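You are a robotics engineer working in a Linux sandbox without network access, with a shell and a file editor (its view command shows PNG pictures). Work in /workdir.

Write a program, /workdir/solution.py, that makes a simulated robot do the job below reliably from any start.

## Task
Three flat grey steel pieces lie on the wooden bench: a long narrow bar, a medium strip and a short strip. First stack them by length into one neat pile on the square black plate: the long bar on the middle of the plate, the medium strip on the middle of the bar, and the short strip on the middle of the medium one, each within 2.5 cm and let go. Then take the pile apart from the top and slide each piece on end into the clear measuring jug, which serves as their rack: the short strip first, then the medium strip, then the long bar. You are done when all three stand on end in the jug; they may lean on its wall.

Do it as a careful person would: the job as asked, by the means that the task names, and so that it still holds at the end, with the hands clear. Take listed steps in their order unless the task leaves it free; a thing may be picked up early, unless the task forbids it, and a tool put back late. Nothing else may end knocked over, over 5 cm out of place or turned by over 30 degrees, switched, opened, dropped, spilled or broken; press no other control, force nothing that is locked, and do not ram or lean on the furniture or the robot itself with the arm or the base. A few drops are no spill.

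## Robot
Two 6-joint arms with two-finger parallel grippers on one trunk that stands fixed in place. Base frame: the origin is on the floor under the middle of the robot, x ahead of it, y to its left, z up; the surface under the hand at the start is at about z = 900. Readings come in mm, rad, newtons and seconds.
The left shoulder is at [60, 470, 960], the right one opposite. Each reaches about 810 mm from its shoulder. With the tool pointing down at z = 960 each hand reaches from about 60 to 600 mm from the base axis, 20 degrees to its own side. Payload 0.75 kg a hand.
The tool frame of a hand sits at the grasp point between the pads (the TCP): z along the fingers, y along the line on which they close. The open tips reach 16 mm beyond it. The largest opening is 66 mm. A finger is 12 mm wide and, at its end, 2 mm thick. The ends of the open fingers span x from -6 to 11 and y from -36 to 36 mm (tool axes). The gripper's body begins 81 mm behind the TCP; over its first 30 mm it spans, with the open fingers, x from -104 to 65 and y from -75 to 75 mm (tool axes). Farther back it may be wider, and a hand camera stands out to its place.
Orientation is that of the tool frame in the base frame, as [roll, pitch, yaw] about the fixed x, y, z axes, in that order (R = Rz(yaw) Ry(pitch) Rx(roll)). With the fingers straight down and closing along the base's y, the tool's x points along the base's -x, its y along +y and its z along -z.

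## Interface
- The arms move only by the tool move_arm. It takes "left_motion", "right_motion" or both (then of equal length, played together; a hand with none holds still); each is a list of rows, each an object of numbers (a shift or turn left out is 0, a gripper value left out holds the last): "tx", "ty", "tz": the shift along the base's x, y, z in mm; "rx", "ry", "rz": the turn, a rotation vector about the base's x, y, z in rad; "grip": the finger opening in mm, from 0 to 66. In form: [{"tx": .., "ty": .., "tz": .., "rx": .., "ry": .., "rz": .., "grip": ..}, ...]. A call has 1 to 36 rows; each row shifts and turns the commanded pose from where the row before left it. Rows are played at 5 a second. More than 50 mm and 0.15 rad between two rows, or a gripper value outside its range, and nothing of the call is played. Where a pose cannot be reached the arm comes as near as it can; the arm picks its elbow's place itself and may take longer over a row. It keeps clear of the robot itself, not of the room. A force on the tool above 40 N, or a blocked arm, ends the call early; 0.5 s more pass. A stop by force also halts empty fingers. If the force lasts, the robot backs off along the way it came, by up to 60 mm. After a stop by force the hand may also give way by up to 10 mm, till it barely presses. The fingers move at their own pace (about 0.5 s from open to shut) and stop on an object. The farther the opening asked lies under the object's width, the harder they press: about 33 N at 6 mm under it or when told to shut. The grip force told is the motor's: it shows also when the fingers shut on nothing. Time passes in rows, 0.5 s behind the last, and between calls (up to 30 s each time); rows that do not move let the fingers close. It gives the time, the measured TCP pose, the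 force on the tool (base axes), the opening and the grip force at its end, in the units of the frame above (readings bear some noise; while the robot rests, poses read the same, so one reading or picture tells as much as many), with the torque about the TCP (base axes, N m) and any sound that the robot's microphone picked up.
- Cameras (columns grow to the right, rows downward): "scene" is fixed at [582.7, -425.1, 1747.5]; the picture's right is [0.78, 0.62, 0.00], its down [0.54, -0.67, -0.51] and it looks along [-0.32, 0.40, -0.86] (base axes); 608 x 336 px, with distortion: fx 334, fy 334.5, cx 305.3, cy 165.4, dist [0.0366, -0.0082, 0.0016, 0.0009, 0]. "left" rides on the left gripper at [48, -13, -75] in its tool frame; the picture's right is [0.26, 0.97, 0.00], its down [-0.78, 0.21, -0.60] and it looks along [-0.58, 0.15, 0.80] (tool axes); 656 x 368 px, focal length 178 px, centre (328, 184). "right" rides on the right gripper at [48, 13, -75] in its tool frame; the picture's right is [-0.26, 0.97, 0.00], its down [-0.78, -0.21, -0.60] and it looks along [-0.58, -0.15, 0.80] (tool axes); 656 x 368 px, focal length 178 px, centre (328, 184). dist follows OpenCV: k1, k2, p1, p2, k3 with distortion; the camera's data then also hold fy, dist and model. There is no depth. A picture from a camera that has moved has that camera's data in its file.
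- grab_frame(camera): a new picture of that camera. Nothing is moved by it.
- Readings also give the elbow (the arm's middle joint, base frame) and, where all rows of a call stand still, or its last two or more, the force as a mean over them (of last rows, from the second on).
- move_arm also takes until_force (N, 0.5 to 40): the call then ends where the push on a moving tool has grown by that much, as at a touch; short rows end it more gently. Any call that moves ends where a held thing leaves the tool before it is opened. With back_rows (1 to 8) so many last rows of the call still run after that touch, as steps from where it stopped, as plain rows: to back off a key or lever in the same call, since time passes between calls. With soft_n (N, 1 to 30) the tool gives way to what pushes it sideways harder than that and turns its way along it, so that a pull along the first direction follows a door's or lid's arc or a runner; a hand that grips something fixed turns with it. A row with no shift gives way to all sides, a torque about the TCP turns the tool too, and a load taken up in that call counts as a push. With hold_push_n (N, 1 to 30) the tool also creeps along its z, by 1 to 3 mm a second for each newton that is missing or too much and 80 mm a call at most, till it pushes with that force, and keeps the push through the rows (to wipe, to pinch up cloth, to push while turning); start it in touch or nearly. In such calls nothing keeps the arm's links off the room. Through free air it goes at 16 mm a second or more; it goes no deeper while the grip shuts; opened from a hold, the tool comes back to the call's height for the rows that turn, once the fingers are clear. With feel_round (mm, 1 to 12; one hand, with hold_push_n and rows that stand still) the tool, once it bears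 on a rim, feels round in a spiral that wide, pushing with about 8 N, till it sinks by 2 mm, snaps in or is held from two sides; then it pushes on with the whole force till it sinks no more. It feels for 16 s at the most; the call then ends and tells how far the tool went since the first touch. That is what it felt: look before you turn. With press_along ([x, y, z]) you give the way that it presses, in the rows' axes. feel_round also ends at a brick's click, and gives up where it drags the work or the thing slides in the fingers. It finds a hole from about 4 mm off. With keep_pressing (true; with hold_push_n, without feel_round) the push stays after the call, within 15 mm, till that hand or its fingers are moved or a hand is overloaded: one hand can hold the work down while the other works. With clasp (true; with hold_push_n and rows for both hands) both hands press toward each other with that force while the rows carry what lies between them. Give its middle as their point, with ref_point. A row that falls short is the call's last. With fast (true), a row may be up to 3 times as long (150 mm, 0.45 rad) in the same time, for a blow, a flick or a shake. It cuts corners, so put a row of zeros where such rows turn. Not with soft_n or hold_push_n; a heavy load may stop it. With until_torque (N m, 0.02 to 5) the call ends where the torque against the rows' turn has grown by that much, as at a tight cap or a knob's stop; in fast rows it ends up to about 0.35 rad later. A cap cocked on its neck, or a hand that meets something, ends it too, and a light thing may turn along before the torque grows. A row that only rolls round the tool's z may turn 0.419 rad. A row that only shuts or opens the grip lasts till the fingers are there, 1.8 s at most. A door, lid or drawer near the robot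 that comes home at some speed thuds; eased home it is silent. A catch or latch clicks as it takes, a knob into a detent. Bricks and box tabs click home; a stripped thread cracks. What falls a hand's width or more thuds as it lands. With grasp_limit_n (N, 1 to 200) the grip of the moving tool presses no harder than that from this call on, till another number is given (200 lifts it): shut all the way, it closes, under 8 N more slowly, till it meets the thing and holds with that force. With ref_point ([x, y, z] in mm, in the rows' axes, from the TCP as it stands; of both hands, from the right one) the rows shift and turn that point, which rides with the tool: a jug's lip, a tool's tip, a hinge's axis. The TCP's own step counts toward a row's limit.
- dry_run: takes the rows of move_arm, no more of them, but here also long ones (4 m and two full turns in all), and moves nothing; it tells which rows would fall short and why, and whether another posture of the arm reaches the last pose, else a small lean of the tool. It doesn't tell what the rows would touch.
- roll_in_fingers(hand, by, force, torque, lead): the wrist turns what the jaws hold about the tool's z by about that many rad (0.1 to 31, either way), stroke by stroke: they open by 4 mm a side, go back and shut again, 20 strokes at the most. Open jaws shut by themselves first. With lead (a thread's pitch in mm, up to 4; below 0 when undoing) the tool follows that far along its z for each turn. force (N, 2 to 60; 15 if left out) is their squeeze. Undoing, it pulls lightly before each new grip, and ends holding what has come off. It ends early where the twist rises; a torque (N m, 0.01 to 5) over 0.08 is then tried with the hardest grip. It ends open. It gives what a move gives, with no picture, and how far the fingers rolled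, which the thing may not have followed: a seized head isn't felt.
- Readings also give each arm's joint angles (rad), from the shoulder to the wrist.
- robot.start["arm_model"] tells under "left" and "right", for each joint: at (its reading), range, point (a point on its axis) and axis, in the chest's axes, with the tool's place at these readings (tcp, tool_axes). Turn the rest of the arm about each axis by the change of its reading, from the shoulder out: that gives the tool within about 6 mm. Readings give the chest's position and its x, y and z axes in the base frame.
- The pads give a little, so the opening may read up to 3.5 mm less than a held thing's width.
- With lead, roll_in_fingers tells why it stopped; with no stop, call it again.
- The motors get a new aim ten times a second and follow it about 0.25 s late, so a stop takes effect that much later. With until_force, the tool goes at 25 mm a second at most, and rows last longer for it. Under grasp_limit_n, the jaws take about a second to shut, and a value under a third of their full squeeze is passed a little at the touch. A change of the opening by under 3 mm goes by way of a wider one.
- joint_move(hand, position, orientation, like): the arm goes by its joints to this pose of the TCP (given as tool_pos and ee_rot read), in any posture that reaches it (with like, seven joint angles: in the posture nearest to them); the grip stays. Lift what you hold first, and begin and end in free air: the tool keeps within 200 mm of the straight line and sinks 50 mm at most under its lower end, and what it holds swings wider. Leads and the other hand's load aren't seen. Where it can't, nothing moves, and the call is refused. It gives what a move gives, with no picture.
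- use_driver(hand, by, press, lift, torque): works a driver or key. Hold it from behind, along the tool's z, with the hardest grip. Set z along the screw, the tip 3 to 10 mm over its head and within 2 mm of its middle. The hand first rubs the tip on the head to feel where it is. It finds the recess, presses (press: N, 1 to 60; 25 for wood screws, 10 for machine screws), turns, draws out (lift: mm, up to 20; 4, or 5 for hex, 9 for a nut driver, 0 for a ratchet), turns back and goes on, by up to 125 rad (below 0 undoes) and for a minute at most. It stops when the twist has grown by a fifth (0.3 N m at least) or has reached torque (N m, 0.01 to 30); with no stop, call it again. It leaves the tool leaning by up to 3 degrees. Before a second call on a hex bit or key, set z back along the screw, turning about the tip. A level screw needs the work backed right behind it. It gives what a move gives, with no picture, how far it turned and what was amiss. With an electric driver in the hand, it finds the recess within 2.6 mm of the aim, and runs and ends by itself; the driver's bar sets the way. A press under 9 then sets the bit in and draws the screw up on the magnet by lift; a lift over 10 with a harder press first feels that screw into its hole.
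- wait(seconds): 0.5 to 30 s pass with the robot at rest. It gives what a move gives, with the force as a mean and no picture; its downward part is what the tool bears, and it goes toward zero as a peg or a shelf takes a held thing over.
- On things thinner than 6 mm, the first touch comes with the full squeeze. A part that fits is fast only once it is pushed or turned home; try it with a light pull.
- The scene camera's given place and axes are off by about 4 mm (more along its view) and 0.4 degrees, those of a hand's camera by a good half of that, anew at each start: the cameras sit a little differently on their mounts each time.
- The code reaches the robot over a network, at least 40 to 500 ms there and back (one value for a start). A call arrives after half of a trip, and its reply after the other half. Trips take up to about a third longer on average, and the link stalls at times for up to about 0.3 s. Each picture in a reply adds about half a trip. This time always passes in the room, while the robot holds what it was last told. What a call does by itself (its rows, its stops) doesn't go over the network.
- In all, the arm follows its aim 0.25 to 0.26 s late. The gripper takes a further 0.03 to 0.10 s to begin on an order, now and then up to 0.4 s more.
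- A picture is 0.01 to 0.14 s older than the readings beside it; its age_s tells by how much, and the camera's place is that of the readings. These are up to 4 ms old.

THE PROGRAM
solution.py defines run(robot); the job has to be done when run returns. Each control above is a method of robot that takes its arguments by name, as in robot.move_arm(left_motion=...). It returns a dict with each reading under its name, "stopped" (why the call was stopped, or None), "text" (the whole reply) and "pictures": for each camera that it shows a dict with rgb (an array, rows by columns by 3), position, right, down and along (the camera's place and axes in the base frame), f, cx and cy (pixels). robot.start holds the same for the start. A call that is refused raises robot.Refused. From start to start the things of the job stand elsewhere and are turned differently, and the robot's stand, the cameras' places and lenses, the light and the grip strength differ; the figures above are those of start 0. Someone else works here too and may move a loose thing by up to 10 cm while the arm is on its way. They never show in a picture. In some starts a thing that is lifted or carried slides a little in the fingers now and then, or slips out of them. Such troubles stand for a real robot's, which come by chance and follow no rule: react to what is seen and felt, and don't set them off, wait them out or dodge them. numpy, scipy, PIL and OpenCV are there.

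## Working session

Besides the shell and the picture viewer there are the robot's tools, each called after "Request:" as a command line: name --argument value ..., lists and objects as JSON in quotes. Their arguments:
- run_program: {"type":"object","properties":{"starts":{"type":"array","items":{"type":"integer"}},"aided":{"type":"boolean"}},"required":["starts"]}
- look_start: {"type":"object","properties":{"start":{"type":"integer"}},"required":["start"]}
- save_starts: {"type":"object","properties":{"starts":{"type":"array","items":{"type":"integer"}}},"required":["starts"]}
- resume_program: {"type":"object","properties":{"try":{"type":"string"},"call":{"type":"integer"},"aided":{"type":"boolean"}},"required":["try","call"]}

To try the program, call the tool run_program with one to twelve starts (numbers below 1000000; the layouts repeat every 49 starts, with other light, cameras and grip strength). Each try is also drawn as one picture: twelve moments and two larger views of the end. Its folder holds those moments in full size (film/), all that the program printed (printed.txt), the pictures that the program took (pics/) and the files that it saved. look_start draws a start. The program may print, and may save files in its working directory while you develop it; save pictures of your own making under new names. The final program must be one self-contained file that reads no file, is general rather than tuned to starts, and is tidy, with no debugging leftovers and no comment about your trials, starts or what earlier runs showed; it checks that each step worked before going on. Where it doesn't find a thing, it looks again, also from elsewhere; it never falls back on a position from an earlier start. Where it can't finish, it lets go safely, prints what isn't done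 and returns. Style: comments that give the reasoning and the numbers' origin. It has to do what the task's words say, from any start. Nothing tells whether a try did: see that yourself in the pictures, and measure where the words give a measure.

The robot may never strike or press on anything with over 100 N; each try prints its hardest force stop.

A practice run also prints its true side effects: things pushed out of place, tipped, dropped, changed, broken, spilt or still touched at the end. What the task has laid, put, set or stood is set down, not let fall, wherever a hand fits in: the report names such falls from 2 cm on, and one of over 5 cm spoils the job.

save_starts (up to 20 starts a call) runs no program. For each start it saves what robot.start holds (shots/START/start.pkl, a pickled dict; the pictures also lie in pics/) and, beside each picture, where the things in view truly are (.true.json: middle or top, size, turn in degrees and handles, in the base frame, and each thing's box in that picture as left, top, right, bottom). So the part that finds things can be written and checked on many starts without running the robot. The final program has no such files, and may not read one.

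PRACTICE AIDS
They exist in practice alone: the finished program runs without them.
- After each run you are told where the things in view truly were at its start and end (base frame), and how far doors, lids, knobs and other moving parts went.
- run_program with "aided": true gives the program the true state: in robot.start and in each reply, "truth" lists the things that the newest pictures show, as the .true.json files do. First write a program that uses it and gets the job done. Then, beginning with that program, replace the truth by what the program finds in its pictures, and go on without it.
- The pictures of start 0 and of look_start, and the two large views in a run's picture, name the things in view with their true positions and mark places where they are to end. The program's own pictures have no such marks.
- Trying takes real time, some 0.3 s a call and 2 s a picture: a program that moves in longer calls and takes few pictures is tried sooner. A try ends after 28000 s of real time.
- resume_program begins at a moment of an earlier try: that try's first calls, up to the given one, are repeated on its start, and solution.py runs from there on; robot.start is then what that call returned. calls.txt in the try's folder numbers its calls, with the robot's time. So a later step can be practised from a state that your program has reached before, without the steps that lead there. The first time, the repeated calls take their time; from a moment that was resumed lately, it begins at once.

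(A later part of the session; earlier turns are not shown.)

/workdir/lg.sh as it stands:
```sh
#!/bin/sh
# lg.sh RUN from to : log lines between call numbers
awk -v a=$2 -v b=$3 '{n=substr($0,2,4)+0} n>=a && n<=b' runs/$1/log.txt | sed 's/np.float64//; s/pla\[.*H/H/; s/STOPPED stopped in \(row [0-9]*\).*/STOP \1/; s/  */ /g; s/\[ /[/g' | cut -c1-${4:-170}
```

View /workdir/runs/028_start137/film.png

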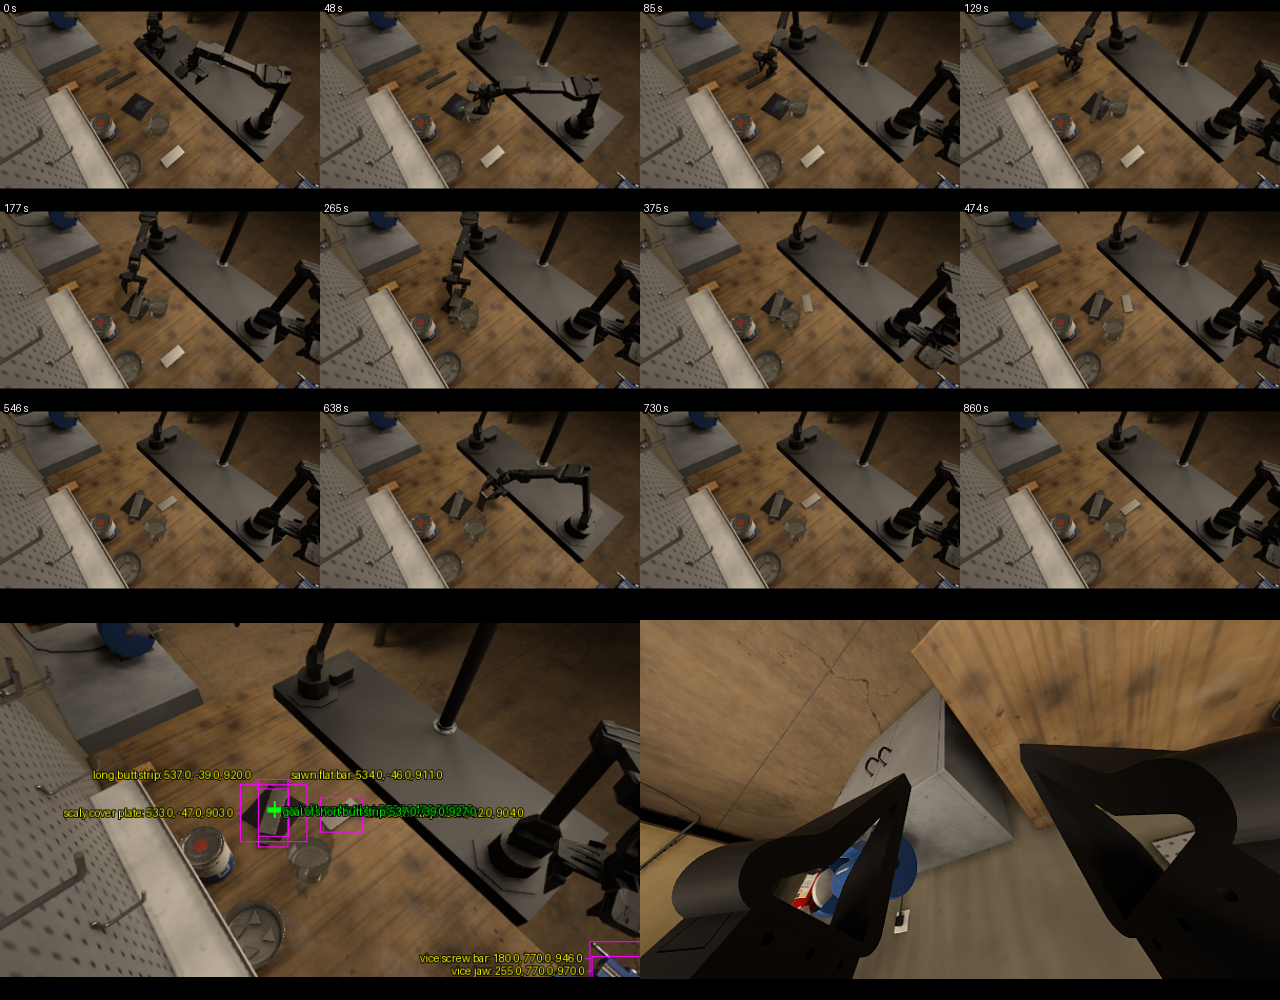

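```bash
cd /workdir; ./lg.sh 028_start137 150 420 220
```

```text
[158 220] lower -> 1.1 off [0.1 0.4 1.1] el 71 held err [-1.9 0.4 1.1] tilt 0 z [900.0, 908.0]
[158 220] let_go left
[159 221] grip (66,) -> 65.0
[162 225] grip (66.0,) -> 65.6
[163 225] look#21 left cam [0.4 0.2 -0.3] conf f,sho seen sho H31 0.4s
[163 225] pick right short strip 0.00 
[166 232] travel left [300. 560. 1180.] yt[21. 11.] off [0.1 -1.1 0.2] room 470 el 79
[169 240] travel right [294. 66. 955.] yt[29. 35.] off [0.4 0.9 3. ] room 362 el 55
[170 240] look#22 right cam [1.8 4.3 -1.3] conf f,sho seen sho H31 0.4s
[173 243] grip ((66.0),) -> 65.8
[183 252] lower -> 2.1 off [-1.4 0.5 2.2] el 55
[184 252] look#23 right cam [-0.2 -0.5 0.2] conf f,sho seen sho H31 0.2s
[185 254] grip (0, 200.0) -> 49.6
[187 257] put right ['plate', 'long bar', 'medium strip']
[190 262] travel right [516. -60. 980.] yt[41. 35.] off [0.4 0.6 3.6] room 227 el 53 held err [-1.7 -0.7 -1.7] tilt 1 z [965.0, 975.0]
[191 262] look#24 right cam [-0.2 0. 1.7] conf pla=0.28/1 lon=0.24/1 med=0.25/0 seen H31 1.8s
[192 262] look#25 scene cam [-0. 0.4 -0.4] conf jug,med,pla seen lon,med,pla H31 0.1s
[201 274] lower -> 0.4 off [1.5 0.4 0.4] el 48 held err [-1.9 -0. 0.4] tilt 0 z [924.0, 932.0]
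[201 274] let_go right
[202 275] grip (66,) -> 65.1
[205 278] grip (66.0,) -> 65.6
[206 278] look#26 right cam [0.5 -0.7 0.4] conf f,pla,sho seen sho H31 0.3s
[206 278] racking left -20
[206 278] relay? short strip ['33.38', 'right', 'middle', '']
[206 278] pick right short strip 0.00 
[207 285] travel right [515. -60. 979.] yt[41. 40.] off [1.8 -0.5 -0.1] room 264 el 60
[208 285] look#27 right cam [0.1 0.1 0.1] conf f,pla,sho seen sho H31 0.3s
[209 287] grip (6,) -> 5.4
[218 295] lower -> 2.4 off [0.6 1. 2.3] el 53
[220 298] grip ((66.0),) -> 65.7
[226 304] lower -> None off [0.9 -1.2 0.4] el 53
[227 304] look#28 right cam [0.7 1.4 -0.1] conf f,sho seen sho H31 0.2s
[228 306] grip (0, 200.0) -> 49.4
[230 309] lay_down right 
[230 309] put right 
[233 314] travel right [364. 23. 955.] yt[60. 40.] off [0.6 1. -0.5] room 303 el 75 held err [-1.1 -0.1 0.8] tilt 0 z [933.0, 941.0]
[234 314] look#29 right cam [0. -0.1 1.5] conf seen H31 0.2s
[242 321] lower -> 2.8 off [0.5 0.5 2.8] el 68 held err [-1.5 -0.6 2.8] tilt 0 z [900.0, 909.0]
[242 321] let_go right
[243 322] grip (66,) -> 65.5
[246 326] grip (66.0,) -> 65.5
[247 326] look#30 right cam [-0.3 0.2 -1.1] conf f,sho seen sho H31 0.3s
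[247 326] racking left -20
[247 326] pick left short strip -40.00
[250 334] travel right [300. -560. 1180.] yt[-21. 11.] off [-0.5 -1.9 1.2] room 781 el 78
[261 350] travel left [406. 90. 962.] yt[-120. 10.] off [2.4 -1.8 13.9] room 209 el 53
[262 350] look#31 left cam [1.3 3.2 -1.2] conf f,sho seen sho H31 0.2s
[266 354] STOP row 1
[272 360] STOP row 1
[275 364] grip ((66.0),) -> 65.7
[278 366] lower -> 58.7 off [3.6 9.3 60.1] el 49
[278 366] PRINT Trying again: the short strip leaves a finger no room to come down.
[278 366] free_hands 
[279 367] grip (66.0,) -> 65.7
[280 368] grip (66.0,) -> 65.5
[280 368] take_stock 
[283 376] travel left [300. 560. 1180.] yt[21. 11.] off [0.4 -1.6 -1.6] room 469 el 79
[284 376] look#32 scene cam [0.4 0.4 -0.5] conf jug,lon,med,pla,sho sho=0.98 seen jug,lon,med,pla,sho H29 0.5s
[284 376] racking left -20
[284 376] pick left short strip -40.00
[290 388] STOP row 1
[296 395] STOP row 1
[299 398] travel left [403. 86. 962.] yt[-120. 10.] off [0.7 -0.7 12.5] room 216 el 52
[300 398] look#33 left cam [-0.8 -1. 0. ] conf f,sho seen sho H29 0.3s
[303 402] STOP row 1
[309 408] STOP row 1
[313 413] grip ((66.0),) -> 65.9
[316 416] lower -> 58.5 off [0.7 8. 59.8] el 50
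[316 416] PRINT Trying again: the short strip leaves a finger no room to come down.
[316 416] free_hands 
[317 417] grip (66.0,) -> 65.9
[318 418] grip (66.0,) -> 65.5
[318 418] take_stock 
[321 426] travel left [300. 560. 1180.] yt[21. 11.] off [0.8 -0.2 -4.2] room 469 el 80
[322 426] look#34 scene cam [0.1 0.2 -0.3] conf jug,lon,med,pla,sho sho=0.98 seen jug,lon,med,pla,sho H29 0.6s
[322 426] racking left -20
[322 426] pick left short strip -40.00
[327 437] STOP row 1
[333 443] STOP row 1
[337 447] travel left [403. 87. 962.] yt[-120. 10.] off [-0.4 -1.1 12.9] room 216 el 52
[338 447] look#35 left cam [-0.2 -0.4 -0. ] conf f,sho seen sho H29 0.2s
[340 450] STOP row 1
[346 456] STOP row 1
[351 462] grip ((66.0),) -> 65.6
[354 464] lower -> 58.0 off [2.6 6.2 59.6] el 49
[354 464] PRINT Trying again: the short strip leaves a finger no room to come down.
[354 464] free_hands 
[355 465] grip (66.0,) -> 65.6
[356 466] grip (66.0,) -> 65.5
[356 466] take_stock 
[359 474] travel left [300. 560. 1180.] yt[21. 11.] off [-1.7 1.6 -1.8] room 473 el 79
[360 474] look#36 scene cam [0.1 0.2 -0.3] conf jug,lon,med,pla,sho sho=0.98 seen jug,lon,med,pla,sho H29 0.6s
[360 474] racking left -20
[360 474] pick left short strip -40.00
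[363 483] travel left [404. 87. 962.] yt[-120. 10.] off [-0.6 -1.8 1.5] room 215 el 52
[364 483] look#37 left cam [-0.5 -0.4 0.1] conf f,med,sho seen sho H29 0.3s
[366 486] grip ((66.0),) -> 65.6
[374 493] lower -> 1.5 off [0.2 -0.3 1.5] el 57
[375 493] look#38 left cam [-0.6 -0.2 0.5] conf f,sho seen sho H29 0.2s
[376 496] grip (0, 12.0) -> 50.0
[376 496] stand_up left 1.20
[381 502] gauge#39 FAILED tilt 83 swing 68->68.3 ahead 39->39.3 above -1.1 true hang 19 err [-0.3 -2.6 10.2]
[382 504] grip (0,) -> 49.7 held err [-1. -1.4 11.5] tilt 72 z [918.0, 1035.0]
[382 504] slide_in left -0.35
[382 504] PRINT Trying again: the jug stands out of reach.
[382 504] free_hands 
[382 504] lay_down left 
[385 513] travel left [403. 50. 1035.] yt[-0. 83.] off [0.9 -0.5 -0.7] room 283 el 82 held err [0.2 0.5 10.1] tilt 72 z [921.0, 1038.0]
[392 519] lower -> 7.7 off [0.3 -1.6 7.7] el 83 held err [-0.2 0.5 9.7] tilt 71 z [900.0, 1017.0]
[393 520] grip (0, 12.0) -> 49.7 held err [0.4 -0.1 10. ] tilt 71 z [900.0, 1017.0]
[404 531] lower -> 3.4 off [-0.2 0.6 3.5] el 67 held err [-72.9 -1.5 -19. ] tilt 0 z [900.0, 908.0]
[404 531] let_go left
[405 533] grip (66,) -> 66.1
[408 536] grip (66.0,) -> 66.1
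[409 536] look#40 left cam [-0.1 1.2 0.6] conf f,med,sho seen sho H29 0.3s
[410 538] grip (66.0,) -> 66.1
[411 538] grip (66.0,) -> 65.5
[411 538] take_stock 
[414 545] travel left [300. 560. 1180.] yt[21. 11.] off [-0.1 -2.4 1.2] room 470 el 79
[415 545] look#41 scene cam [-0.1 0.4 0.2] conf jug,lon,med,pla,sho seen jug,lon,med,pla,sho H29 0.2s
[415 545] racking left -20
[415 545] pick left short strip -40.00
[418 553] travel left [335. 51. 962.] yt[0. 10.] off [-0.4 2.3 -0.9] room 281 el 61
[419 553] look#42 left cam [-0.2 0.2 -0. ] conf f,med,sho seen sho H29 0.2s
[420 554] grip ((66.0),) -> 66.1
```

```bash
cd /workdir; sed -n 1,345p src/p2.py
```

```text
# ------------------------------------------------------------------------------------ seeing

# Scores of a search: enough to confirm a thing where it was expected, and to take it to be elsewhere.
LIKELY, SURE = 0.45, 0.7
WORKTOP = block((310, 694), (-450, 450), (BENCH, BENCH), (49, 113, 1))  # points all over the bench's middle


def sample(image, pixels):
    """The image's values at pixels (..., 2), interpolated."""
    flat = np.asarray(pixels, np.float32).reshape(-1, 2)
    padded = np.zeros((-(-max(len(flat), 1) // 1024) * 1024, 2), np.float32)  # OpenCV wants short rows
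    padded[:len(flat)] = flat
    values = cv2.remap(image, padded.reshape(-1, 1024, 2), None, cv2.INTER_LINEAR,
                       borderMode=cv2.BORDER_REPLICATE)
    return values.reshape(len(padded), -1)[:len(flat)].reshape(pixels.shape[:-1] + image.shape[2:])


def tint(rgb):
    return np.log((rgb[..., 0] + 4) / (rgb[..., 2] + 4))


def shade(rgb):
    return np.log(rgb.mean(-1) + 10)


class Picture:
    """One picture, with the hand's pose, opening and load if a hand's camera took it."""

    def __init__(self, source, data, opening=OPEN, held=None):
        self.source, self.opening, self.held = source, opening, held
        self.told = camera_pose(data)
        self.focal = np.array([data["f"], data.get("fy", data["f"])], float)
        self.centre = np.array([data["cx"], data["cy"]], float)
        self.distortion = data.get("dist")
        self.rgb = cv2.GaussianBlur(np.asarray(data["rgb"], np.float32), (0, 0), 0.6)
        self.wood = 0.0

    def pixels(self, camera, points):
        local = (points - camera[:3, 3]) @ camera[:3, :3]
        # Points behind the camera or far to its side land well outside the picture.
        xy = local[..., :2] / np.maximum(local[..., 2:], 0.02 * length(local)[..., None])
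        if self.distortion is not None:
            k1, k2, p1, p2, k3 = self.distortion
            x, y = xy[..., 0], xy[..., 1]
            r2 = np.minimum(x * x + y * y, 1.5)
            gain = 1 + r2 * (k1 + r2 * (k2 + r2 * k3))
            xy = np.stack([x * gain + 2 * p1 * x * y + p2 * (r2 + 2 * x * x),
                           y * gain + 2 * p2 * x * y + p1 * (r2 + 2 * y * y)], -1)
        return xy * self.focal + self.centre

    def blind(self, camera, shapes, margin):
        """1 on the picture's border and within `margin` pixels of the convex shapes, else 0."""
        mask = np.zeros(self.rgb.shape[:2], np.uint8)
        for points in shapes:
            if ((points - camera[:3, 3]) @ camera[:3, 2]).max() > 0:
                cv2.fillConvexPoly(mask, cv2.convexHull(self.pixels(camera, points).astype(np.int32)), 1)
        mask = cv2.dilate(mask, np.ones((2 * margin + 1,) * 2, np.uint8))
        mask[:2] = mask[-2:] = mask[:, :2] = mask[:, -2:] = 1
        return mask.astype(np.float32)

    def foreground(self):
        """Convex shapes of the fingers and their load, in the tool frame."""
        fingers = [finger_sections(self.opening, side) for side in (-1, 1)]
        shapes = [np.concatenate(pair) for sections in fingers for pair in zip(sections, sections[1:])]
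        return shapes + ([carry(self.held.frame, body(self.held.name, (12, 2, 2), 2.0))] if self.held else [])

    def grey(self, rgb):
        """0 for wood, 1 for steel, water and the plate.

        Steel may look anything from dark to white, but its tint stays 0.35 to 0.7 under the wood's,
        whatever the light's colour.
        """
        return np.clip((self.wood - tint(rgb) - 0.14) / 0.2, 0, 1)

    def grey_edge(self, inner, outer):
        """1 where something grey ends, either on wood or on another shade of grey."""
        a, b = self.grey(inner), self.grey(outer)
        return a - b + a * b * 0.8 * np.clip(np.abs(shade(outer) - shade(inner)) / 0.25, 0, 1)

    @staticmethod
    def water_edge(inner, outer):
        """Glass greys the wood a little and water more, so any rise of the tint counts."""
        return np.clip((tint(outer) - tint(inner)) / 0.15, -1, 1)

    @staticmethod
    def black_edge(inner, outer):
        return np.clip((shade(outer) - shade(inner)) / 0.8, 0, 1) * (inner.mean(-1) < 70)

    @staticmethod
    def any_edge(inner, outer):
        return np.clip(np.hypot(shade(outer) - shade(inner), tint(outer) - tint(inner)) / 0.3, 0, 1)

    def snap(self, pixels, normals, reach, contrast, blind):
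        """Find short edges near where they are expected, along their normals.

        `pixels` (n, k, 2) lie along each edge. Returns each edge's offset in pixels, its contrast,
        and whether it is in view.
        """
        offsets = np.arange(-reach - 4, reach + 4.01, 0.5)
        probes = pixels[:, None] + offsets[:, None, None] * normals[:, None, None]
        profile = sample(self.rgb, probes).mean(2)
        hidden = sample(blind, probes).max(2) > 0.2
        rows, near = np.arange(len(pixels))[:, None], slice(8, -8)
        # First by the kind of edge, 1.5 px to either side; of equal ones the nearest wins.
        strength = np.where(hidden[:, 4:-12] | hidden[:, 12:-4], 0,
                            contrast(profile[:, 5:-11], profile[:, 11:-5]))
        smooth = cv2.blur(strength.astype(np.float32), (3, 1))
        best = 8 + np.argmax(smooth - 0.2 * np.abs(offsets[near]) / reach, 1)[:, None]
        # Then to a part of a pixel, where the colour changes fastest from the one side's to the other's.
        mix = np.stack([profile.mean(-1), 2 * (profile[..., 0] - profile[..., 2])], -1)
        change = mix[rows, best + 5] - mix[rows, best - 5]
        around = best + np.arange(-3, 4)
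        slope = ((mix[rows, around + 1] - mix[rows, around - 1]) * change).sum(-1)
        weight = np.maximum(slope - 0.5 * slope.max(1, keepdims=True), 0) + 1e-9
        return ((weight * offsets[around]).sum(1) / weight.sum(1), strength[rows, best - 8][:, 0],
                ~hidden[:, len(offsets) // 2 - 5:len(offsets) // 2 + 6].any(1))


class Outline:
    """Short stretches of a thing's edges, in the thing's own frame."""

    def __init__(self, name, lines, contrast, step):
        """`lines` holds each edge's two ends and a direction out of the thing."""
        self.name, self.contrast = name, contrast
        points, outward, edge = [], [], []
        for index, (a, b, out) in enumerate(lines):
            count = max(1, round(length(b - a) / step))
            shares = np.linspace(0, 1, 4 * count + 4)[2:-2].reshape(count, 4, 1)
            points.append(a + shares * (b - a))
            outward += [out] * count
            edge += [index] * count
        self.points, self.outward, self.edge = np.concatenate(points), np.array(outward), np.array(edge)

    def seen(self, picture, camera, frame):
        """The stretches' pixels and their outward normals in the picture."""
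        points = carry(frame, self.points)
        pixels = picture.pixels(camera, points)
        along = pixels[:, -1] - pixels[:, 0]
        normals = along[:, ::-1] * [-1, 1] / (length(along)[:, None] + 1e-9)
        out = picture.pixels(camera, points[:, 0] + self.outward @ frame[:3, :3].T) - pixels[:, 0]
        return pixels, normals * np.sign((out * normals).sum(1))[:, None]


def rectangle(name, heights):
    """The four edges of a flat thing, far end first, at the given heights in its frame."""
    half = np.array(SIZE[name]) / 2
    lines = []
    for out, z in zip(heading(np.arange(4) * np.pi / 2), heights):
        middle, across = out * half + UP * z, np.cross(UP, out) * half
        lines.append((middle - across, middle + across, out))
    return lines


def around(place, reach):
    return place[0] - reach, place[0] + reach, place[1] - reach, place[1] + reach


def jug_radius(z):
    return FOOT_RADIUS + (RIM_RADIUS - FOOT_RADIUS) * (z - BENCH) / (JUG_RIM - BENCH)


def ring(radius, z, count=16):
    return heading(np.arange(count) * 2 * np.pi / count) * radius + UP * z


def water_outline(eye, count):
    """The silhouette of the jug's water for cameras at `eye` (..., 3) from the jug's axis.

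    The glass itself hardly shows. Returns points (..., count, 3) and the directions out of it.
    """
    out = ring(1.0, 0.0, count)
    top, foot = ring(jug_radius(WATER_LEVEL) - 2, WATER_LEVEL, count), ring(FOOT_RADIUS, BENCH + 2, count)
    eye = eye[..., None, :]
    shadow = eye + (top - eye) * (eye[..., 2:] - BENCH) / np.maximum(eye[..., 2:] - WATER_LEVEL, 1)
    return np.where(((shadow - foot) * out).sum(-1, keepdims=True) > 0, top, foot), out


class World:
    """Where the things are and how the cameras and arms err, as one Gaussian estimate."""

    def __init__(self, arms):
        self.arms = arms
        # Standard deviations. An arm errs by offsets of its joints (mostly the wrist's), by a
        # shift as a whole, and by a rest that changes as it moves; its camera sits a little off.
        spreads = {"scene": [5.0] * 3 + [0.007] * 3}
        for side in arms:
            spreads[side, "joints"] = [0.015, 0.012, 0.015, 0.05, 0.04, 0.05]
            spreads[side, "shift"] = [8.0] * 3
            spreads[side, "rest"] = [2.0] * 3 + [0.005] * 3
            spreads[side, "mount"] = [2.3] * 3 + [0.0045] * 3
        spreads.update({name: [1.0] * 3 for name in THINGS})
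        ends = np.cumsum([len(s) for s in spreads.values()])
        self.slot = {key: np.arange(end - len(s), end) for (key, s), end in zip(spreads.items(), ends)}
        self.spread = np.concatenate(list(spreads.values()))
        self.state, self.covariance = np.zeros(len(self.spread)), np.diag(self.spread ** 2)
        self.lying = {}      # known things, each after those it lies on: its height and slopes
        self.readings = {}   # each arm's pose as last read
        self.loads = dict.fromkeys(arms)
        self.looked_from = {}
        self.handle_votes = np.zeros(len(BEARINGS))
        self.jug_content = WATER_LEVEL  # how high what is in the jug reaches

    # -- poses

    def true_pose(self, side, reading, state=None):
        state, arm = self.state if state is None else state, self.arms[side]
        T = arm.tool(arm.joints(reading) + state[self.slot[side, "joints"]])
        return nudged(shifted(T, state[self.slot[side, "shift"]]), state[self.slot[side, "rest"]])

    def joints(self, side, T):
        """The joint readings at which the hand truly is at the poses T."""
        T = shifted(nudged(T, -self.state[self.slot[side, "rest"]]), -self.state[self.slot[side, "shift"]])
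        return self.arms[side].joints(T) - self.state[self.slot[side, "joints"]]

    def camera(self, picture, state=None):
        state, side = self.state if state is None else state, picture.source
        if side == "scene":
            return nudged(picture.told, state[self.slot[side]])
        mount = self.arms[side].mount
        return (self.true_pose(side, picture.told @ np.linalg.inv(mount), state)
                @ nudged(mount, state[self.slot[side, "mount"]]))

    def tool(self, picture, state=None):
        side = picture.source
        return self.true_pose(side, picture.told @ np.linalg.inv(self.arms[side].mount), state)

    def place(self, name):
        """A thing's x, y and yaw."""
        return self.state[self.slot[name]].copy()

    def frame(self, name, state=None):
        x, y, yaw = (self.state if state is None else state)[self.slot[name]]
        if name == JUG:
            return pose(np.eye(3), [x, y, 0])
        return self.lying_frame(name, (x, y, yaw), self.lying[name])

    @staticmethod
    def lying_frame(name, place, rest):
        R = turn(2, place[2]) @ turn(1, -rest[1]) @ turn(0, rest[2])
        return pose(R, [place[0], place[1], rest[0] + SIZE[name][2] / 2])

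    def flat_things(self, but=()):
        return [name for name in self.lying if name != JUG and name not in but]

    def gap(self, name, points):
        """How far points lie outside a flat thing, seen from above; below 0 inside it."""
        x, y, yaw = self.place(name)
        beyond = np.abs((points[..., :2] - [x, y]) @ turn(2, yaw)[:2, :2]) - np.array(SIZE[name][:2]) / 2
        return length(np.maximum(beyond, 0)) + np.minimum(beyond.max(-1), 0)

    def ground(self, points, but=(), margin=0.0):
        """The height of what lies at, or within `margin` of, the points."""
        height = np.full(points.shape[:-1], BENCH)
        for name in self.flat_things(but):
            top = self.lying[name][0] + SIZE[name][2]
            height = np.where(self.gap(name, points) < margin, np.maximum(height, top), height)
        return height

    def height_at(self, name, point):
        """The height of a flat thing's top over a point."""
        frame = self.frame(name)
        return frame[2, 3] + SIZE[name][2] / 2 - (point - frame[:3, 3])[:2] @ frame[:2, 2] / frame[2, 2]

    def resting(self, name, place):
        """How a flat thing comes to rest there: as low as what lies under it allows."""
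        local = body(name, (23, 5, 1), -2.0)
        heights = self.ground(carry(pose(turn(2, place[2]), [*place[:2], 0]), local), [name])
        if name == PLATE or np.ptp(heights) == 0:
            return np.array([BENCH if name == PLATE else heights[0], 0, 0])
        return linprog([1, 0, 0], -np.c_[np.ones(len(local)), local[:, :2]], -heights, bounds=(None, None)).x

    def put(self, name, place, spread=6.0):
        """Forget where a thing was, and take it to be at `place` within `spread`."""
        slot = self.slot[name]
        self.state[slot] = place
        self.covariance[slot] = self.covariance[:, slot] = 0
        self.covariance[slot, slot] = np.square([spread, spread, spread / 100])
        self.lying[name] = None if name == JUG else self.resting(name, place)

    def lose(self, name, point=(0, 0)):
        """Forget where a piece lies. The search for it goes round the point, if one is given."""
        self.put(name, [*point[:2], 0])
        del self.lying[name]

    def lying_on(self, name):
        """The pieces that lie on a flat thing."""
        order = self.flat_things()
        return [other for other in order if name in order[:order.index(other)] and other != PLATE
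                and self.lying[other][0] > self.lying[name][0] + 1
                and self.gap(name, carry(self.frame(other), body(other, (12, 3, 1)))).min() < -2]

    # -- what a picture can show

    def arm_shapes(self, side, T):
        """Convex shapes that enclose an arm whose hand is at T."""
        arm = self.arms[side]
        joints = [arm.shoulder - 60 * UP, arm.elbow(arm.joints(T)), arm.wrist(T)]
        ball = np.concatenate([ring(42, 0, 8), ring(30, 30, 4), ring(30, -30, 4)])
        links = [np.concatenate([a + ball, b + ball]) for a, b in zip(joints, joints[1:])]
        if self.loads[side]:
            links.append(carry(T @ self.loads[side].frame, body(self.loads[side].name)))
        return links + [carry(T, part) for part in (
            block((-30, 30), (-75, 75), (-70, -120)), block((-104, 65), (-28, 28), (-70, -140)),
            block((-45, 45), (-35, 35), (-100, -215)),
            np.concatenate([finger_sections(OPEN, s)[:4].reshape(-1, 3) for s in (-1, 1)]))]

    def blind(self, picture, name, state=None):
        """Where in the picture the robot or other things may hide the named thing."""
        camera = self.camera(picture, state)
        shapes = [shape for side, reading in self.readings.items() if side != picture.source
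                  for shape in self.arm_shapes(side, self.true_pose(side, reading))]
        if picture.source != "scene":
            tool = self.tool(picture, state)
            shapes += [carry(tool, shape) for shape in picture.foreground()]
        mask = picture.blind(camera, shapes, 4)
        shapes = []
        if name != JUG and JUG in self.lying:
            shapes.append(carry(self.frame(JUG, state), np.concatenate(
                [ring(jug_radius(z), z) for z in (BENCH, self.jug_content)])))
        if name == JUG:
            shapes += [carry(self.frame(other, state), body(other)) for other in self.flat_things()]
        shapes += [carry(self.frame(other, state), body(other)) for other in self.lying_on(name)]
        return np.maximum(mask, picture.blind(camera, shapes, 1))

    def outline(self, picture, name):
        eye = np.linalg.inv(self.frame(name))[:3] @ self.camera(picture)[:, 3]
        if name == JUG:
            points, out = water_outline(eye, 24)
            tangents = np.cross(UP, out) * 12
            return Outline(name, list(zip(points - tangents, points + tangents, out)), picture.water_edge, 24)
        # A piece's sides mirror the wood, so its top ends the grey; the plate is dark all over.
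        top = SIZE[name][2] / 2
        heights = [-top if name == PLATE and (eye - a) @ out > 0 else top
                   for a, _, out in rectangle(name, [top] * 4)]
        return Outline(name, rectangle(name, heights), picture.grey_edge, 20)

    @staticmethod
    def fingertips(picture):
        lines = []
        for side in (-1, 1):
            corners = (FINGERTIP + [0, picture.opening / 2, 0]) * [1, side, 1]
            lines += [(corners[k], corners[k + 1], corners[k:k + 2].mean(0) - corners.mean(0)) for k in (0, 2, 3)]
        return Outline(None, lines, picture.black_edge, 12)
```

```bash
cd /workdir; sed -n 345,680p src/p2.py
```

```text
        return Outline(None, lines, picture.black_edge, 12)

    def view(self, picture, outline, state):
        frame = self.frame(outline.name, state) if outline.name else self.tool(picture, state)
        return outline.seen(picture, self.camera(picture, state), frame)

    def sensitivity(self, picture, outlines, state):
        """How the stretches' middles move in the picture with each number of the state."""
        def middles(state):
            camera = self.camera(picture, state)
            frames = [self.frame(o.name, state) if o.name else self.tool(picture, state) for o in outlines]
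            return picture.pixels(camera, np.concatenate(
                [carry(f, o.points.mean(1)) for f, o in zip(frames, outlines)]))

        sources = [picture.source] + [o.name for o in outlines]
        base = middles(state)
        rates = np.zeros(base.shape + state.shape)
        for key, slot in self.slot.items():
            if key in sources or key[0] in sources:
                for i in slot:
                    rates[..., i] = (middles(state + 1e-4 * (np.arange(len(state)) == i)) - base) / 1e-4
        return rates

    # -- learning from pictures

    def prepare(self, picture):
        """Let the estimate age since the last look, and read the wood's tint off the picture."""
        side = picture.source
        if side != "scene":
            last = self.looked_from.get(side, picture.told)
            self.looked_from[side] = picture.told
            moved = length(picture.told[:3, 3] - last[:3, 3]) + 200 * length((picture.told - last)[:3, :3].ravel())
            kept, slot = np.exp(-(moved + 5) / 400), self.slot[side, "rest"]
            self.state[slot] *= kept
            self.covariance[slot] *= kept
            self.covariance[:, slot] *= kept
            self.covariance[slot, slot] += (1 - kept ** 2) * self.spread[slot] ** 2
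        pixels = picture.pixels(self.camera(picture), WORKTOP)
        free = (sample(self.blind(picture, None), pixels) < 0.2) & (self.ground(WORKTOP, margin=10) == BENCH)
        picture.wood = np.percentile(tint(sample(picture.rgb, pixels[free]) if free.sum() > 30 else picture.rgb), 60)

    def align(self, picture):
        """A first guess of the state that brings the known outlines onto the picture's edges.

        It tries a grid over the three ways in which the outlines are least certain to lie.
        """
        blind = self.blind(picture, None)
        outlines = [self.outline(picture, name) for name in self.lying]
        if not outlines:
            return self.state
        views = [self.view(picture, o, self.state) for o in outlines]
        pixels, normals = np.concatenate([v[0].mean(1) for v in views]), np.concatenate([v[1] for v in views])
        shown = sample(blind, pixels) < 0.2
        if shown.sum() < 6:
            return self.state
        values, vectors = np.linalg.eigh(self.covariance)
        root = vectors * np.sqrt(np.maximum(values, 0))
        rates = self.sensitivity(picture, outlines, self.state)[shown] @ root
        _, sizes, ways = np.linalg.svd(rates.reshape(-1, len(root)) / np.sqrt(shown.sum()), full_matrices=False)
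        steps = np.stack(grid(*[np.linspace(-3, 3, 1 + 2 * int(min(s + 0.7, 13))) if s > 0.3 else [0]
                                for s in sizes[:3]]), -1)
        tried = pixels[shown] + np.einsum("nij,kj->kni", rates @ ways[:3].T, steps)
        inner, outer = tried - 2.5 * normals[shown], tried + 2.5 * normals[shown]
        contrast = picture.grey_edge(sample(picture.rgb, inner), sample(picture.rgb, outer))
        contrast = np.where(sample(blind, inner) + sample(blind, outer) < 0.2, contrast, 0.3)
        best = np.argmax(contrast.sum(1) - 0.3 * (steps ** 2).sum(1))
        return self.state + root @ (steps[best] @ ways[:3])

    def refine(self, picture, state):
        """Fit the estimate to the picture's edges, beginning at `state`.

        Returns the things that the picture shows where they are thought to be.
        """
        outlines = [self.outline(picture, name) for name in self.lying]
        if picture.source != "scene" and picture.opening > OPEN - 3:
            outlines.append(self.fingertips(picture))
        covariance = self.covariance
        for reach in (8, 5, 3, 2):
            used, offsets, normals, groups, chosen, confirmed = [], [], [], [], [], set()
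            for outline in outlines:
                pixels, normal = self.view(picture, outline, state)
                blind = self.blind(picture, outline.name, state) if outline.name else picture.blind(None, [], 0)
                offset, strength, shown = picture.snap(pixels, normal, reach, outline.contrast, blind)
                shown &= length(pixels[:, -1] - pixels[:, 0]) > 1.5
                good = shown & (strength > 0.45)
                if good.sum() >= max(shown.sum() / 2, 3):
                    if self.confirms(outline, shown, good):
                        confirmed.add(outline.name)
                    used.append(outline)
                    chosen.append(good)
                    offsets.append(offset)
                    normals.append(normal)
                    groups.append(100 * len(used) + outline.edge * (outline.name != JUG))
            if not used:
                break
            good = np.concatenate(chosen)
            offsets, normals, groups = (np.concatenate(v)[good] for v in (offsets, normals, groups))
            H = np.einsum("ni,nij->nj", normals, self.sensitivity(picture, used, state)[good])
            innovation = offsets + H @ (state - self.state)
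            # A stretch is good to half a pixel, and those of one edge share as much again.
            # Those that the fit leaves far off count for less.
            shared = H @ self.covariance @ H.T + 0.4 ** 2 * (groups[:, None] == groups)
            left = offsets * 0.5
            for _ in range(4):
                inverse = np.linalg.inv(shared + np.diag(0.5 ** 2 * (1 + (left / (0.25 * reach)) ** 2) ** 2))
                gain = self.covariance @ H.T @ inverse
                state = self.state + gain @ innovation
                left = innovation - H @ (state - self.state)
            covariance = self.covariance - gain @ H @ self.covariance
        if used:
            self.state, self.covariance = state, (covariance + covariance.T) / 2
        return confirmed

    def confirms(self, outline, shown, good):
        """Whether enough of a thing's edges were found to rule out that it has been shifted."""
        if outline.name in (JUG, None):
            return good.sum() >= max(0.7 * shown.sum(), 9)
        found = np.bincount(outline.edge, good) > 0.6 * np.bincount(outline.edge, shown)
        if outline.name == PLATE or self.lying_on(outline.name):  # mostly hidden, so a corner has to do
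            return found[::2].any() and found[1::2].any() and good.sum() >= 0.8 * shown.sum()
        return found.sum() >= 3

    def feel(self, side, height):
        """Learn from a touch that the fingertips are at this height, within a millimetre."""
        def tips(state):
            return tip_height(self.true_pose(side, self.readings[side], state))

        H = np.array([tips(self.state + 1e-4 * e) - tips(self.state) for e in np.eye(len(self.state))]) / 1e-4
        gain = self.covariance @ H / (H @ self.covariance @ H + 1.0)
        self.state = self.state + gain * (height - tips(self.state))
        self.covariance = self.covariance - np.outer(gain, H @ self.covariance)

    # -- searching

    def search_flat(self, picture, name, area, height, prefer=None):
        """The best place for a flat thing whose top is at `height`, with its score.

        The picture is warped to a view from above, in which each side of the rectangle is scored
        by the share of it that is an edge. A side that is hidden scores a little, so a whole
        rectangle gets 1, one with a hidden end about 0.7 and one with a wrong end under 0.5.
        """
        camera, middle = self.camera(picture), np.array([area[0] + area[1], area[2] + area[3]]) / 2
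        grain = length(camera[:3, 3] - [*middle, height]) / picture.focal[0]
        cell, skip = (2.0, 1) if grain < 1.2 else (2.0, 2) if grain < 2 else (3.0, 3)
        half = np.array(SIZE[name][:2]) / 2 / cell
        count = int(np.hypot(area[1] - area[0], area[3] - area[2]) / cell + 2 * half[0]) + 8
        steps = (np.arange(count) - (count - 1) / 2) * cell
        points = np.stack(np.meshgrid(steps + middle[0], steps + middle[1], [height]), -1)[:, :, 0]
        pixels = picture.pixels(camera, points)
        rgb, shown = sample(picture.rgb, pixels), sample(self.blind(picture, name), pixels) < 0.2
        allowed = (np.abs(points[..., :2] - middle) <= [(area[1] - area[0]) / 2, (area[3] - area[2]) / 2]).all(-1)
        # Toward the bench's edges and its back, a grey rectangle is likelier to be part of something else.
        remote = np.maximum(np.abs(points[..., 0] - 480) - 190, np.abs(points[..., 1]) - 450)
        bonus = np.where(allowed, -0.15 * np.clip(remote / 40, 0, 1), -9.0)
        for other in self.flat_things([name, *self.lying_on(name)]):
            if name != PLATE and self.lying[other][0] + SIZE[other][2] > height - SIZE[name][2] + 3:
                bonus -= 9 * (self.gap(other, points) < 0)
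        if prefer is not None:
            bonus -= 0.1 * np.minimum(length(points[..., :2] - prefer[:2]) / 15, 1)
        plan = np.dstack([picture.grey(rgb), shade(rgb), shown, bonus]).astype(np.float32)

        def score(yaw):
            warp = cv2.getRotationMatrix2D(((count - 1) / 2,) * 2, float(yaw / DEG), 1)
            grey, light, seen, extra = cv2.split(cv2.warpAffine(plan, warp, (count, count), borderValue=(0, 0, 0, -9)))
            sides, views = [], []
            for axis, reach, span in ((1, half[0], half[1]), (0, half[1], half[0])):
                (a, b), (light_a, light_b), (seen_a, seen_b) = (
                    (np.roll(v, skip, axis), np.roll(v, -skip - 1, axis)) for v in (grey, light, seen))
                both = (seen_a * seen_b > 0.9).astype(np.float32)
                step = a * b * 0.8 * np.minimum(np.abs(light_a - light_b) / 0.25, 1)
                box = (1, int(2 * span) - 2 | 1) if axis else (int(2 * span) - 2 | 1, 1)
                view = cv2.blur(both, box)
                for sign in (1, -1):
                    move = -int(round(sign * reach - 0.5))
                    views.append(np.roll(view, move, axis))
                    sides.append(np.roll(cv2.blur((sign * (a - b) + step) * both, box), move, axis)
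                                 + 0.45 * (1 - views[-1]))
            inside = cv2.blur(np.where(seen > 0.9, grey, 0.8), [int(2 * h) - 2 * skip | 1 for h in half])
            total = 0.125 * sum(sides) + 0.5 * np.minimum.reduce(sides) - (1 - inside) + extra
            row, column = np.unravel_index(np.argmax(total), total.shape)
            xy = middle + turn(2, yaw)[:2, :2] @ [steps[column], steps[row]]
            return float(total[row, column]), (xy[0], xy[1], yaw)

        first = 0 if prefer is None else prefer[2]
        best = max(score(first + a * DEG) for a in range(0, 90 if name == PLATE else 180, 4))
        return max(score(best[1][2] + a * DEG) for a in (-2, -1, 0, 1, 2))

    def search_jug(self, picture, area):
        """The best place for the jug, scored like a flat thing by the outline of its water."""
        camera, blind = self.camera(picture), self.blind(picture, JUG)

        def score(x, y):
            axes = np.stack([x, y, 0 * x], -1)
            taken = self.ground(axes, margin=FOOT_RADIUS - 15) > BENCH
            points, out = water_outline(camera[:3, 3] - axes, 24)
            inner, outer = (picture.pixels(camera, axes[:, None] + points + 5 * s * out) for s in (-1, 1))
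            shown = sample(blind, inner) + sample(blind, outer) < 0.2
            inside = sample(picture.rgb, inner)
            edge = picture.water_edge(inside, sample(picture.rgb, outer))
            # Against a grey background the water has no outline, and wood is no water.
            shown &= picture.grey(sample(picture.rgb, picture.pixels(camera, axes[:, None] + points + 14 * out))) < 0.95
            edge = np.where(shown, edge - (picture.grey(inside) < 0.15), 0.25)
            total = edge.mean(1) - taken
            best = np.argmax(total)
            return float(total[best]), (x[best], y[best], 0.0)

        _, (x, y, _) = score(*grid(np.arange(area[0], area[1], 5), np.arange(area[2], area[3], 5)))
        return score(*grid(x + np.arange(-5, 6), y + np.arange(-5, 6)))

    def vote_handle(self, picture):
        """Add this picture's evidence on the handle: a band that is greyer than both its sides."""
        camera, axis = self.camera(picture), self.frame(JUG)[:3, 3]
        points = axis + heading(BEARINGS)[:, None] * HANDLE[:, :1] + UP * HANDLE[:, 1:2]
        pixels = picture.pixels(camera, points)
        along = np.gradient(pixels, axis=1)
        normals = along[..., ::-1] * [-1, 1] / (length(along)[..., None] + 1e-9)
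        # The handle is a flat strap, some 8 mm thick.
        wide = picture.pixels(camera, points + heading(BEARINGS + np.pi / 2)[:, None] * HANDLE[:, 2:]) - pixels
        scale = picture.focal[0] / length(points - camera[:3, 3])
        reach = (np.abs((wide * normals).sum(-1)) + 7 * scale + 1)[..., None] * normals
        glass = carry(self.frame(JUG), np.concatenate([ring(jug_radius(z), z) for z in (BENCH, JUG_RIM)]))
        blind = np.maximum(self.blind(picture, JUG), picture.blind(camera, [glass], 0))
        probes = np.stack([pixels, pixels - reach, pixels + reach])
        smooth = cv2.GaussianBlur(picture.rgb, (0, 0), 0.8)
        middle, left, right = tint(sample(smooth, probes))
        shown = (sample(blind, probes).max(0) < 0.2) & (np.minimum(left, right) > picture.wood - 0.25)
        # Wood grain alone makes up to 0.02 of tint.
        self.handle_votes += (shown * np.clip((np.minimum(left, right) - middle - 0.02) / 0.04, -0.5, 1.5)).sum(1)

    def handle_bearings(self):
        """Which bearings the handle may have, as far as the pictures tell."""
        return self.handle_votes > self.handle_votes.max() - 5

    def whereabouts(self, name):
        """The area in which a thing is searched for: around its place if it has one, else the whole bench."""
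        # Someone may have moved it by 10 cm, and one that has slipped may have toppled farther.
        return around(self.place(name), 115 if name in self.lying else 170) if self.place(name).any() else AREA

    def relocate(self, picture, name):
        """Search the picture for a thing, and return the best score and place."""
        known, place, area = name in self.lying, self.place(name), self.whereabouts(name)
        if name == JUG:
            return self.search_jug(picture, area)
        if name == PLATE:
            return self.search_flat(picture, name, area, BENCH + SIZE[name][2] / 2, place if known else None)
        tops = {other: self.lying[other][0] + SIZE[other][2] for other in self.flat_things([name])}
        if known:  # it may have been pushed off what it lay on
            level = self.lying[name][0]
            searches = [(area, level)] + [(area, top) for top in (BENCH, *tops.values()) if top < level - 2]
        else:  # or have fallen onto another
            searches = [(area, BENCH)] + [(around(place, 100), top) for other, top in tops.items()
                                          if self.gap(other, place) < 70]
        best = (-np.inf,)
        for area, level in searches:
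            if best[0] < SURE:
                best = max(best, self.search_flat(picture, name, area, level + SIZE[name][2], place if known else None))
        return best

    def moved_to(self, name, place):
        """Take note that a thing lies elsewhere; what lay on it is taken to have gone along."""
        old = self.place(name)
        riders = self.lying_on(name)
        turned = wrap(place[2] - old[2], np.pi / 2 if name == PLATE else np.pi)
        for thing in [name] + riders:
            self.lying.pop(thing, None)
        self.put(name, place, 15.0)
        if name == PLATE:
            self.lying = {PLATE: self.lying[PLATE], **self.lying}
        for rider in riders:
            self.put(rider, np.array(place) * [1, 1, 0] + turn(2, turned) @ (self.place(rider) - old * [1, 1, 0]) + UP * turned)
        if name == JUG and length((old - place)[:2]) > 20:
            self.handle_votes[:] = 0

    def study(self, picture, wanted):
        """Learn from a picture, search it for the wanted things, and return those that it shows."""
        self.prepare(picture)
        before, kept = (self.state.copy(), self.covariance.copy()), True
        confirmed = self.refine(picture, self.align(picture))
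        # What lies under a piece that has stayed has stayed too.
        seen = {name for name in wanted if confirmed.intersection([name, *self.lying_on(name)])}
        for name in [name for name in wanted if name not in seen]:
            score, place = self.relocate(picture, name)
            step = self.place(name) - place
            stayed = (name in self.lying and length(step[:2]) < 10
                      and abs(wrap(step[2], np.pi / 2 if name == PLATE else np.pi)) < 5 * DEG)
            if stayed and score > LIKELY:
                seen.add(name)
            elif score > (SURE if name != JUG else LIKELY + 0.1):
                if kept:  # the fit so far has used a wrong place
                    self.state, self.covariance = before
                    kept = False
                self.moved_to(name, place)
                seen.add(name)
        if not kept:
            confirmed = self.refine(picture, self.align(picture))
        if JUG in confirmed and self.handle_bearings().sum() > 5:
            self.vote_handle(picture)
        return seen

    def gauge(self, picture, held, swings):
        """How a piece hangs in the fingers, or None if the picture does not show it."""
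        name, picture.held = held.name, None
        camera, blind = np.linalg.inv(self.tool(picture)) @ self.camera(picture), self.blind(picture, None)
        # The hand's camera sees the underside's long edges, and both edges of the end it holds.
        under, over = (rectangle(name, [z * SIZE[name][2] / 2] * 4) for z in (-1, 1))
        outline = Outline(name, [under[1], under[3], under[2], over[2]], picture.any_edge, 12)
        swing, ahead, above = grid(swings, held.ahead + np.arange(-10, 25, 1.5), np.arange(-7.5, 4, 1.5))
        frames = Held(name, swing, ahead, above).frame
        middles = outline.points.mean(1)
        inner, outer = (picture.pixels(camera, carry(frames, middles + 1.5 * s * outline.outward)) for s in (-1, 1))
        contrast = picture.any_edge(sample(picture.rgb, inner), sample(picture.rgb, outer))
        best = np.argmax(np.where(sample(blind, inner) + sample(blind, outer) < 0.2, contrast, 0.4).sum(1))

        def view(v):
            return outline.seen(picture, camera, nudged(Held(name, *v[:3]).frame, [0, v[3], 0, v[4], 0, v[5]]))

        spread = np.array([0.3, 10, 3, 1, 0.02, 0.02])
        fit = prior = np.array([swing[best], ahead[best], above[best], 0, 0, 0])
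        for reach in (4, 3, 2):
            pixels, normals = view(fit)
            offsets, strength, shown = picture.snap(pixels, normals, reach, outline.contrast, blind)
            good = shown & (strength > 0.45) & (outline.edge != 2)
            goal = pixels.mean(1) + offsets[:, None] * normals
            fit = least_squares(lambda v: np.r_[((view(v)[0].mean(1) - goal) * normals).sum(1)[good] / 0.5, (v - prior) / spread],
                                fit, x_scale=spread, loss="soft_l1").x
        sides = [(good & (outline.edge == k)).sum() for k in (0, 1)]
        return Held(name, *fit[:3]) if min(sides) >= 2 and good.sum() > 0.5 * (shown & (outline.edge != 2)).sum() else None
```

```bash
cd /workdir; export OMP_NUM_THREADS=1; grep "look#" runs/028_start137/log.txt | head -16 | cut -c1-250; python lk.py runs/028_start137 0 5 6 7 8 9; cp dev/a.png dev/b.png; python lk.py runs/028_start142 0 2 7 8 9 11
```

```text
[  7    13]   look#0 scene cam [-0.8 -1.  -1.4] conf jug,lon,med,pla,sho pla=0.98 sho=1.00 med=0.97 lon=0.93 jug=0.61 seen jug,lon,med,pla,sho pla[ 0.6 -4.2 -0.3] sho[ 0.6 -1.5  0. ] med[ 1.1 -3.7  0.4] lon[ 1.5 -2.6 -0.2] jug[225.9  72.2  -0. ] H69 
[ 11    28]   look#1 right cam [ 2.2 -3.9 -0.7] conf f,lon,med,pla  seen  pla[ 1.3 -2.4 -0.1] sho[ 0.9 -0.   0. ] med[ 1.8 -1.2  0.6] lon[ 1.1 -2.4 -0. ] jug[226.2  73.8  -0. ] H69 0.8s
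[ 15    34]   look#2 right cam [-0.5 -0.  -0.5] conf f,lon,med,pla  seen  pla[ 1.8 -2.2 -0.2] sho[ 1.6  0.2 -0. ] med[ 1.7 -2.2  0.3] lon[ 1.6 -3.1 -0.1] jug[227.   73.8  -0. ] H69 0.3s
[ 22    44]   look#3 left cam [-1.3 -1.1  3.3] conf f,sho  seen  pla[ 1.8 -2.1 -0.2] sho[ 1.8  0.3 -0.2] med[ 1.5 -2.   0.2] lon[ 1.4 -2.9 -0.1] jug[227.1  73.8  -0. ] H69 0.5s
[ 26    49]   look#4 left cam [-1.8  1.1  1.2] conf f,lon,med  seen  pla[ 2.4 -0.  -1. ] sho[ 1.6 -0.2  0.1] med[ 1.7 -2.8  0.2] lon[ 1.8 -3.6 -0.2] jug[295.7 174.4   0. ] H69 0.5s
[ 30    54]   look#5 left cam [ 0.2 -0.1 -0.3] conf f jug=0.44/26 seen  pla[ 2.4 -0.  -1. ] sho[ 1.6 -0.2  0.1] med[ 1.7 -2.7  0.2] lon[ 1.8 -3.6 -0.2] jug[289.7 161.4   0. ] H69 0.4s
[ 34    59]   look#6 left cam [ 1.7 -0.7  2.3] conf f jug=0.43/107 seen  pla[ 2.2 -0.  -1. ] sho[ 1.2 -0.7  0.1] med[ 1.5 -3.1  0.2] lon[ 1.5 -4.  -0.1] jug[289.1 161.3   0. ] H69 0.4s
[ 38    65]   look#7 left cam [-1.1 -0.6 -1.6] conf f,lon,med,pla,sho jug=0.46/60 seen  pla[ 2.  -0.3 -0.9] sho[ 1.2 -0.5 -0.1] med[ 1.5 -2.8  0.2] lon[ 1.5 -3.7 -0.1] jug[289.3 161.6   0. ] H69 0.5s
[ 45    85]   look#8 right cam [ 0.3 -2.8 -0.7] conf f,lon,med,pla  seen lon pla[ 2.  -0.8 -1. ] sho[ 1.2 -0.7 -0.1] med[ 1.8 -4.9  0.2] lon[ 1.5 -5.8 -0.2] jug[289.6 161.4   0. ] H69 0.5s
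[ 60    98]   look#9 right cam [-1.  -0.3  0.4] conf lon,med  seen lon pla[ 2.1 -0.8 -1. ] sho[ 1.3 -0.7 -0.1] med[ 1.9 -5.   0.1] lon[ 1.6 -5.9 -0.2] jug[289.7 161.4   0. ] H69 0.3s
[ 67   108]   look#10 right cam [-1.1  2.3  1.7] conf  pla=0.38/1 seen  pla[ 2.1 -0.7 -1. ] sho[ 1.4 -0.6 -0.1] med[ 1.7 -4.6  0.1] jug[289.7 161.4   0. ] H69 0.6s
[ 68   108]   look#11 scene cam [ 0.1  0.1 -0.3] conf jug,med,pla,sho  seen pla pla[ 2.1 -0.9 -1. ] sho[ 1.4 -0.5 -0.1] med[ 1.7 -4.7  0.1] jug[289.6 161.6   0. ] H35 0.3s
[ 80   120]   look#12 right cam [-2.1 -0.4 -1. ] conf f,lon,pla  seen lon pla[ 0.2 -1.9 -0.9] sho[-0.4 -1.4 -0.1] med[-0.2 -5.7  0.1] jug[287.9 160.7   0. ] lon[ 1.6 -1.4 -0.7] H35 0.4s
[ 84   125]   look#13 right cam [-0.1 -2.3  0.5] conf f,med  seen med pla[ 0.3 -1.9 -0.9] sho[-0.3 -1.4 -0.1] med[ 0.  -5.7  0. ] jug[288.  160.7   0. ] lon[ 1.6 -1.4 -0.6] H35 0.3s
[ 95   135]   look#14 right cam [-0.4 -0.1 -0. ] conf f,med  seen med pla[ 0.4 -1.9 -0.9] sho[-0.2 -1.3 -0.1] med[ 0.1 -5.7  0. ] jug[288.1 160.8   0. ] lon[ 1.6 -1.5 -0.6] H35 0.4s
[102   145]   look#15 right cam [-0.2  1.3  0.9] conf  pla=0.29/1 lon=0.25/71 seen  pla[ 0.4 -1.9 -0.9] sho[-0.2 -1.3 -0.1] jug[288.1 160.8   0. ] lon[ 1.6 -1.4 -0.6] H35 2.0s
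```

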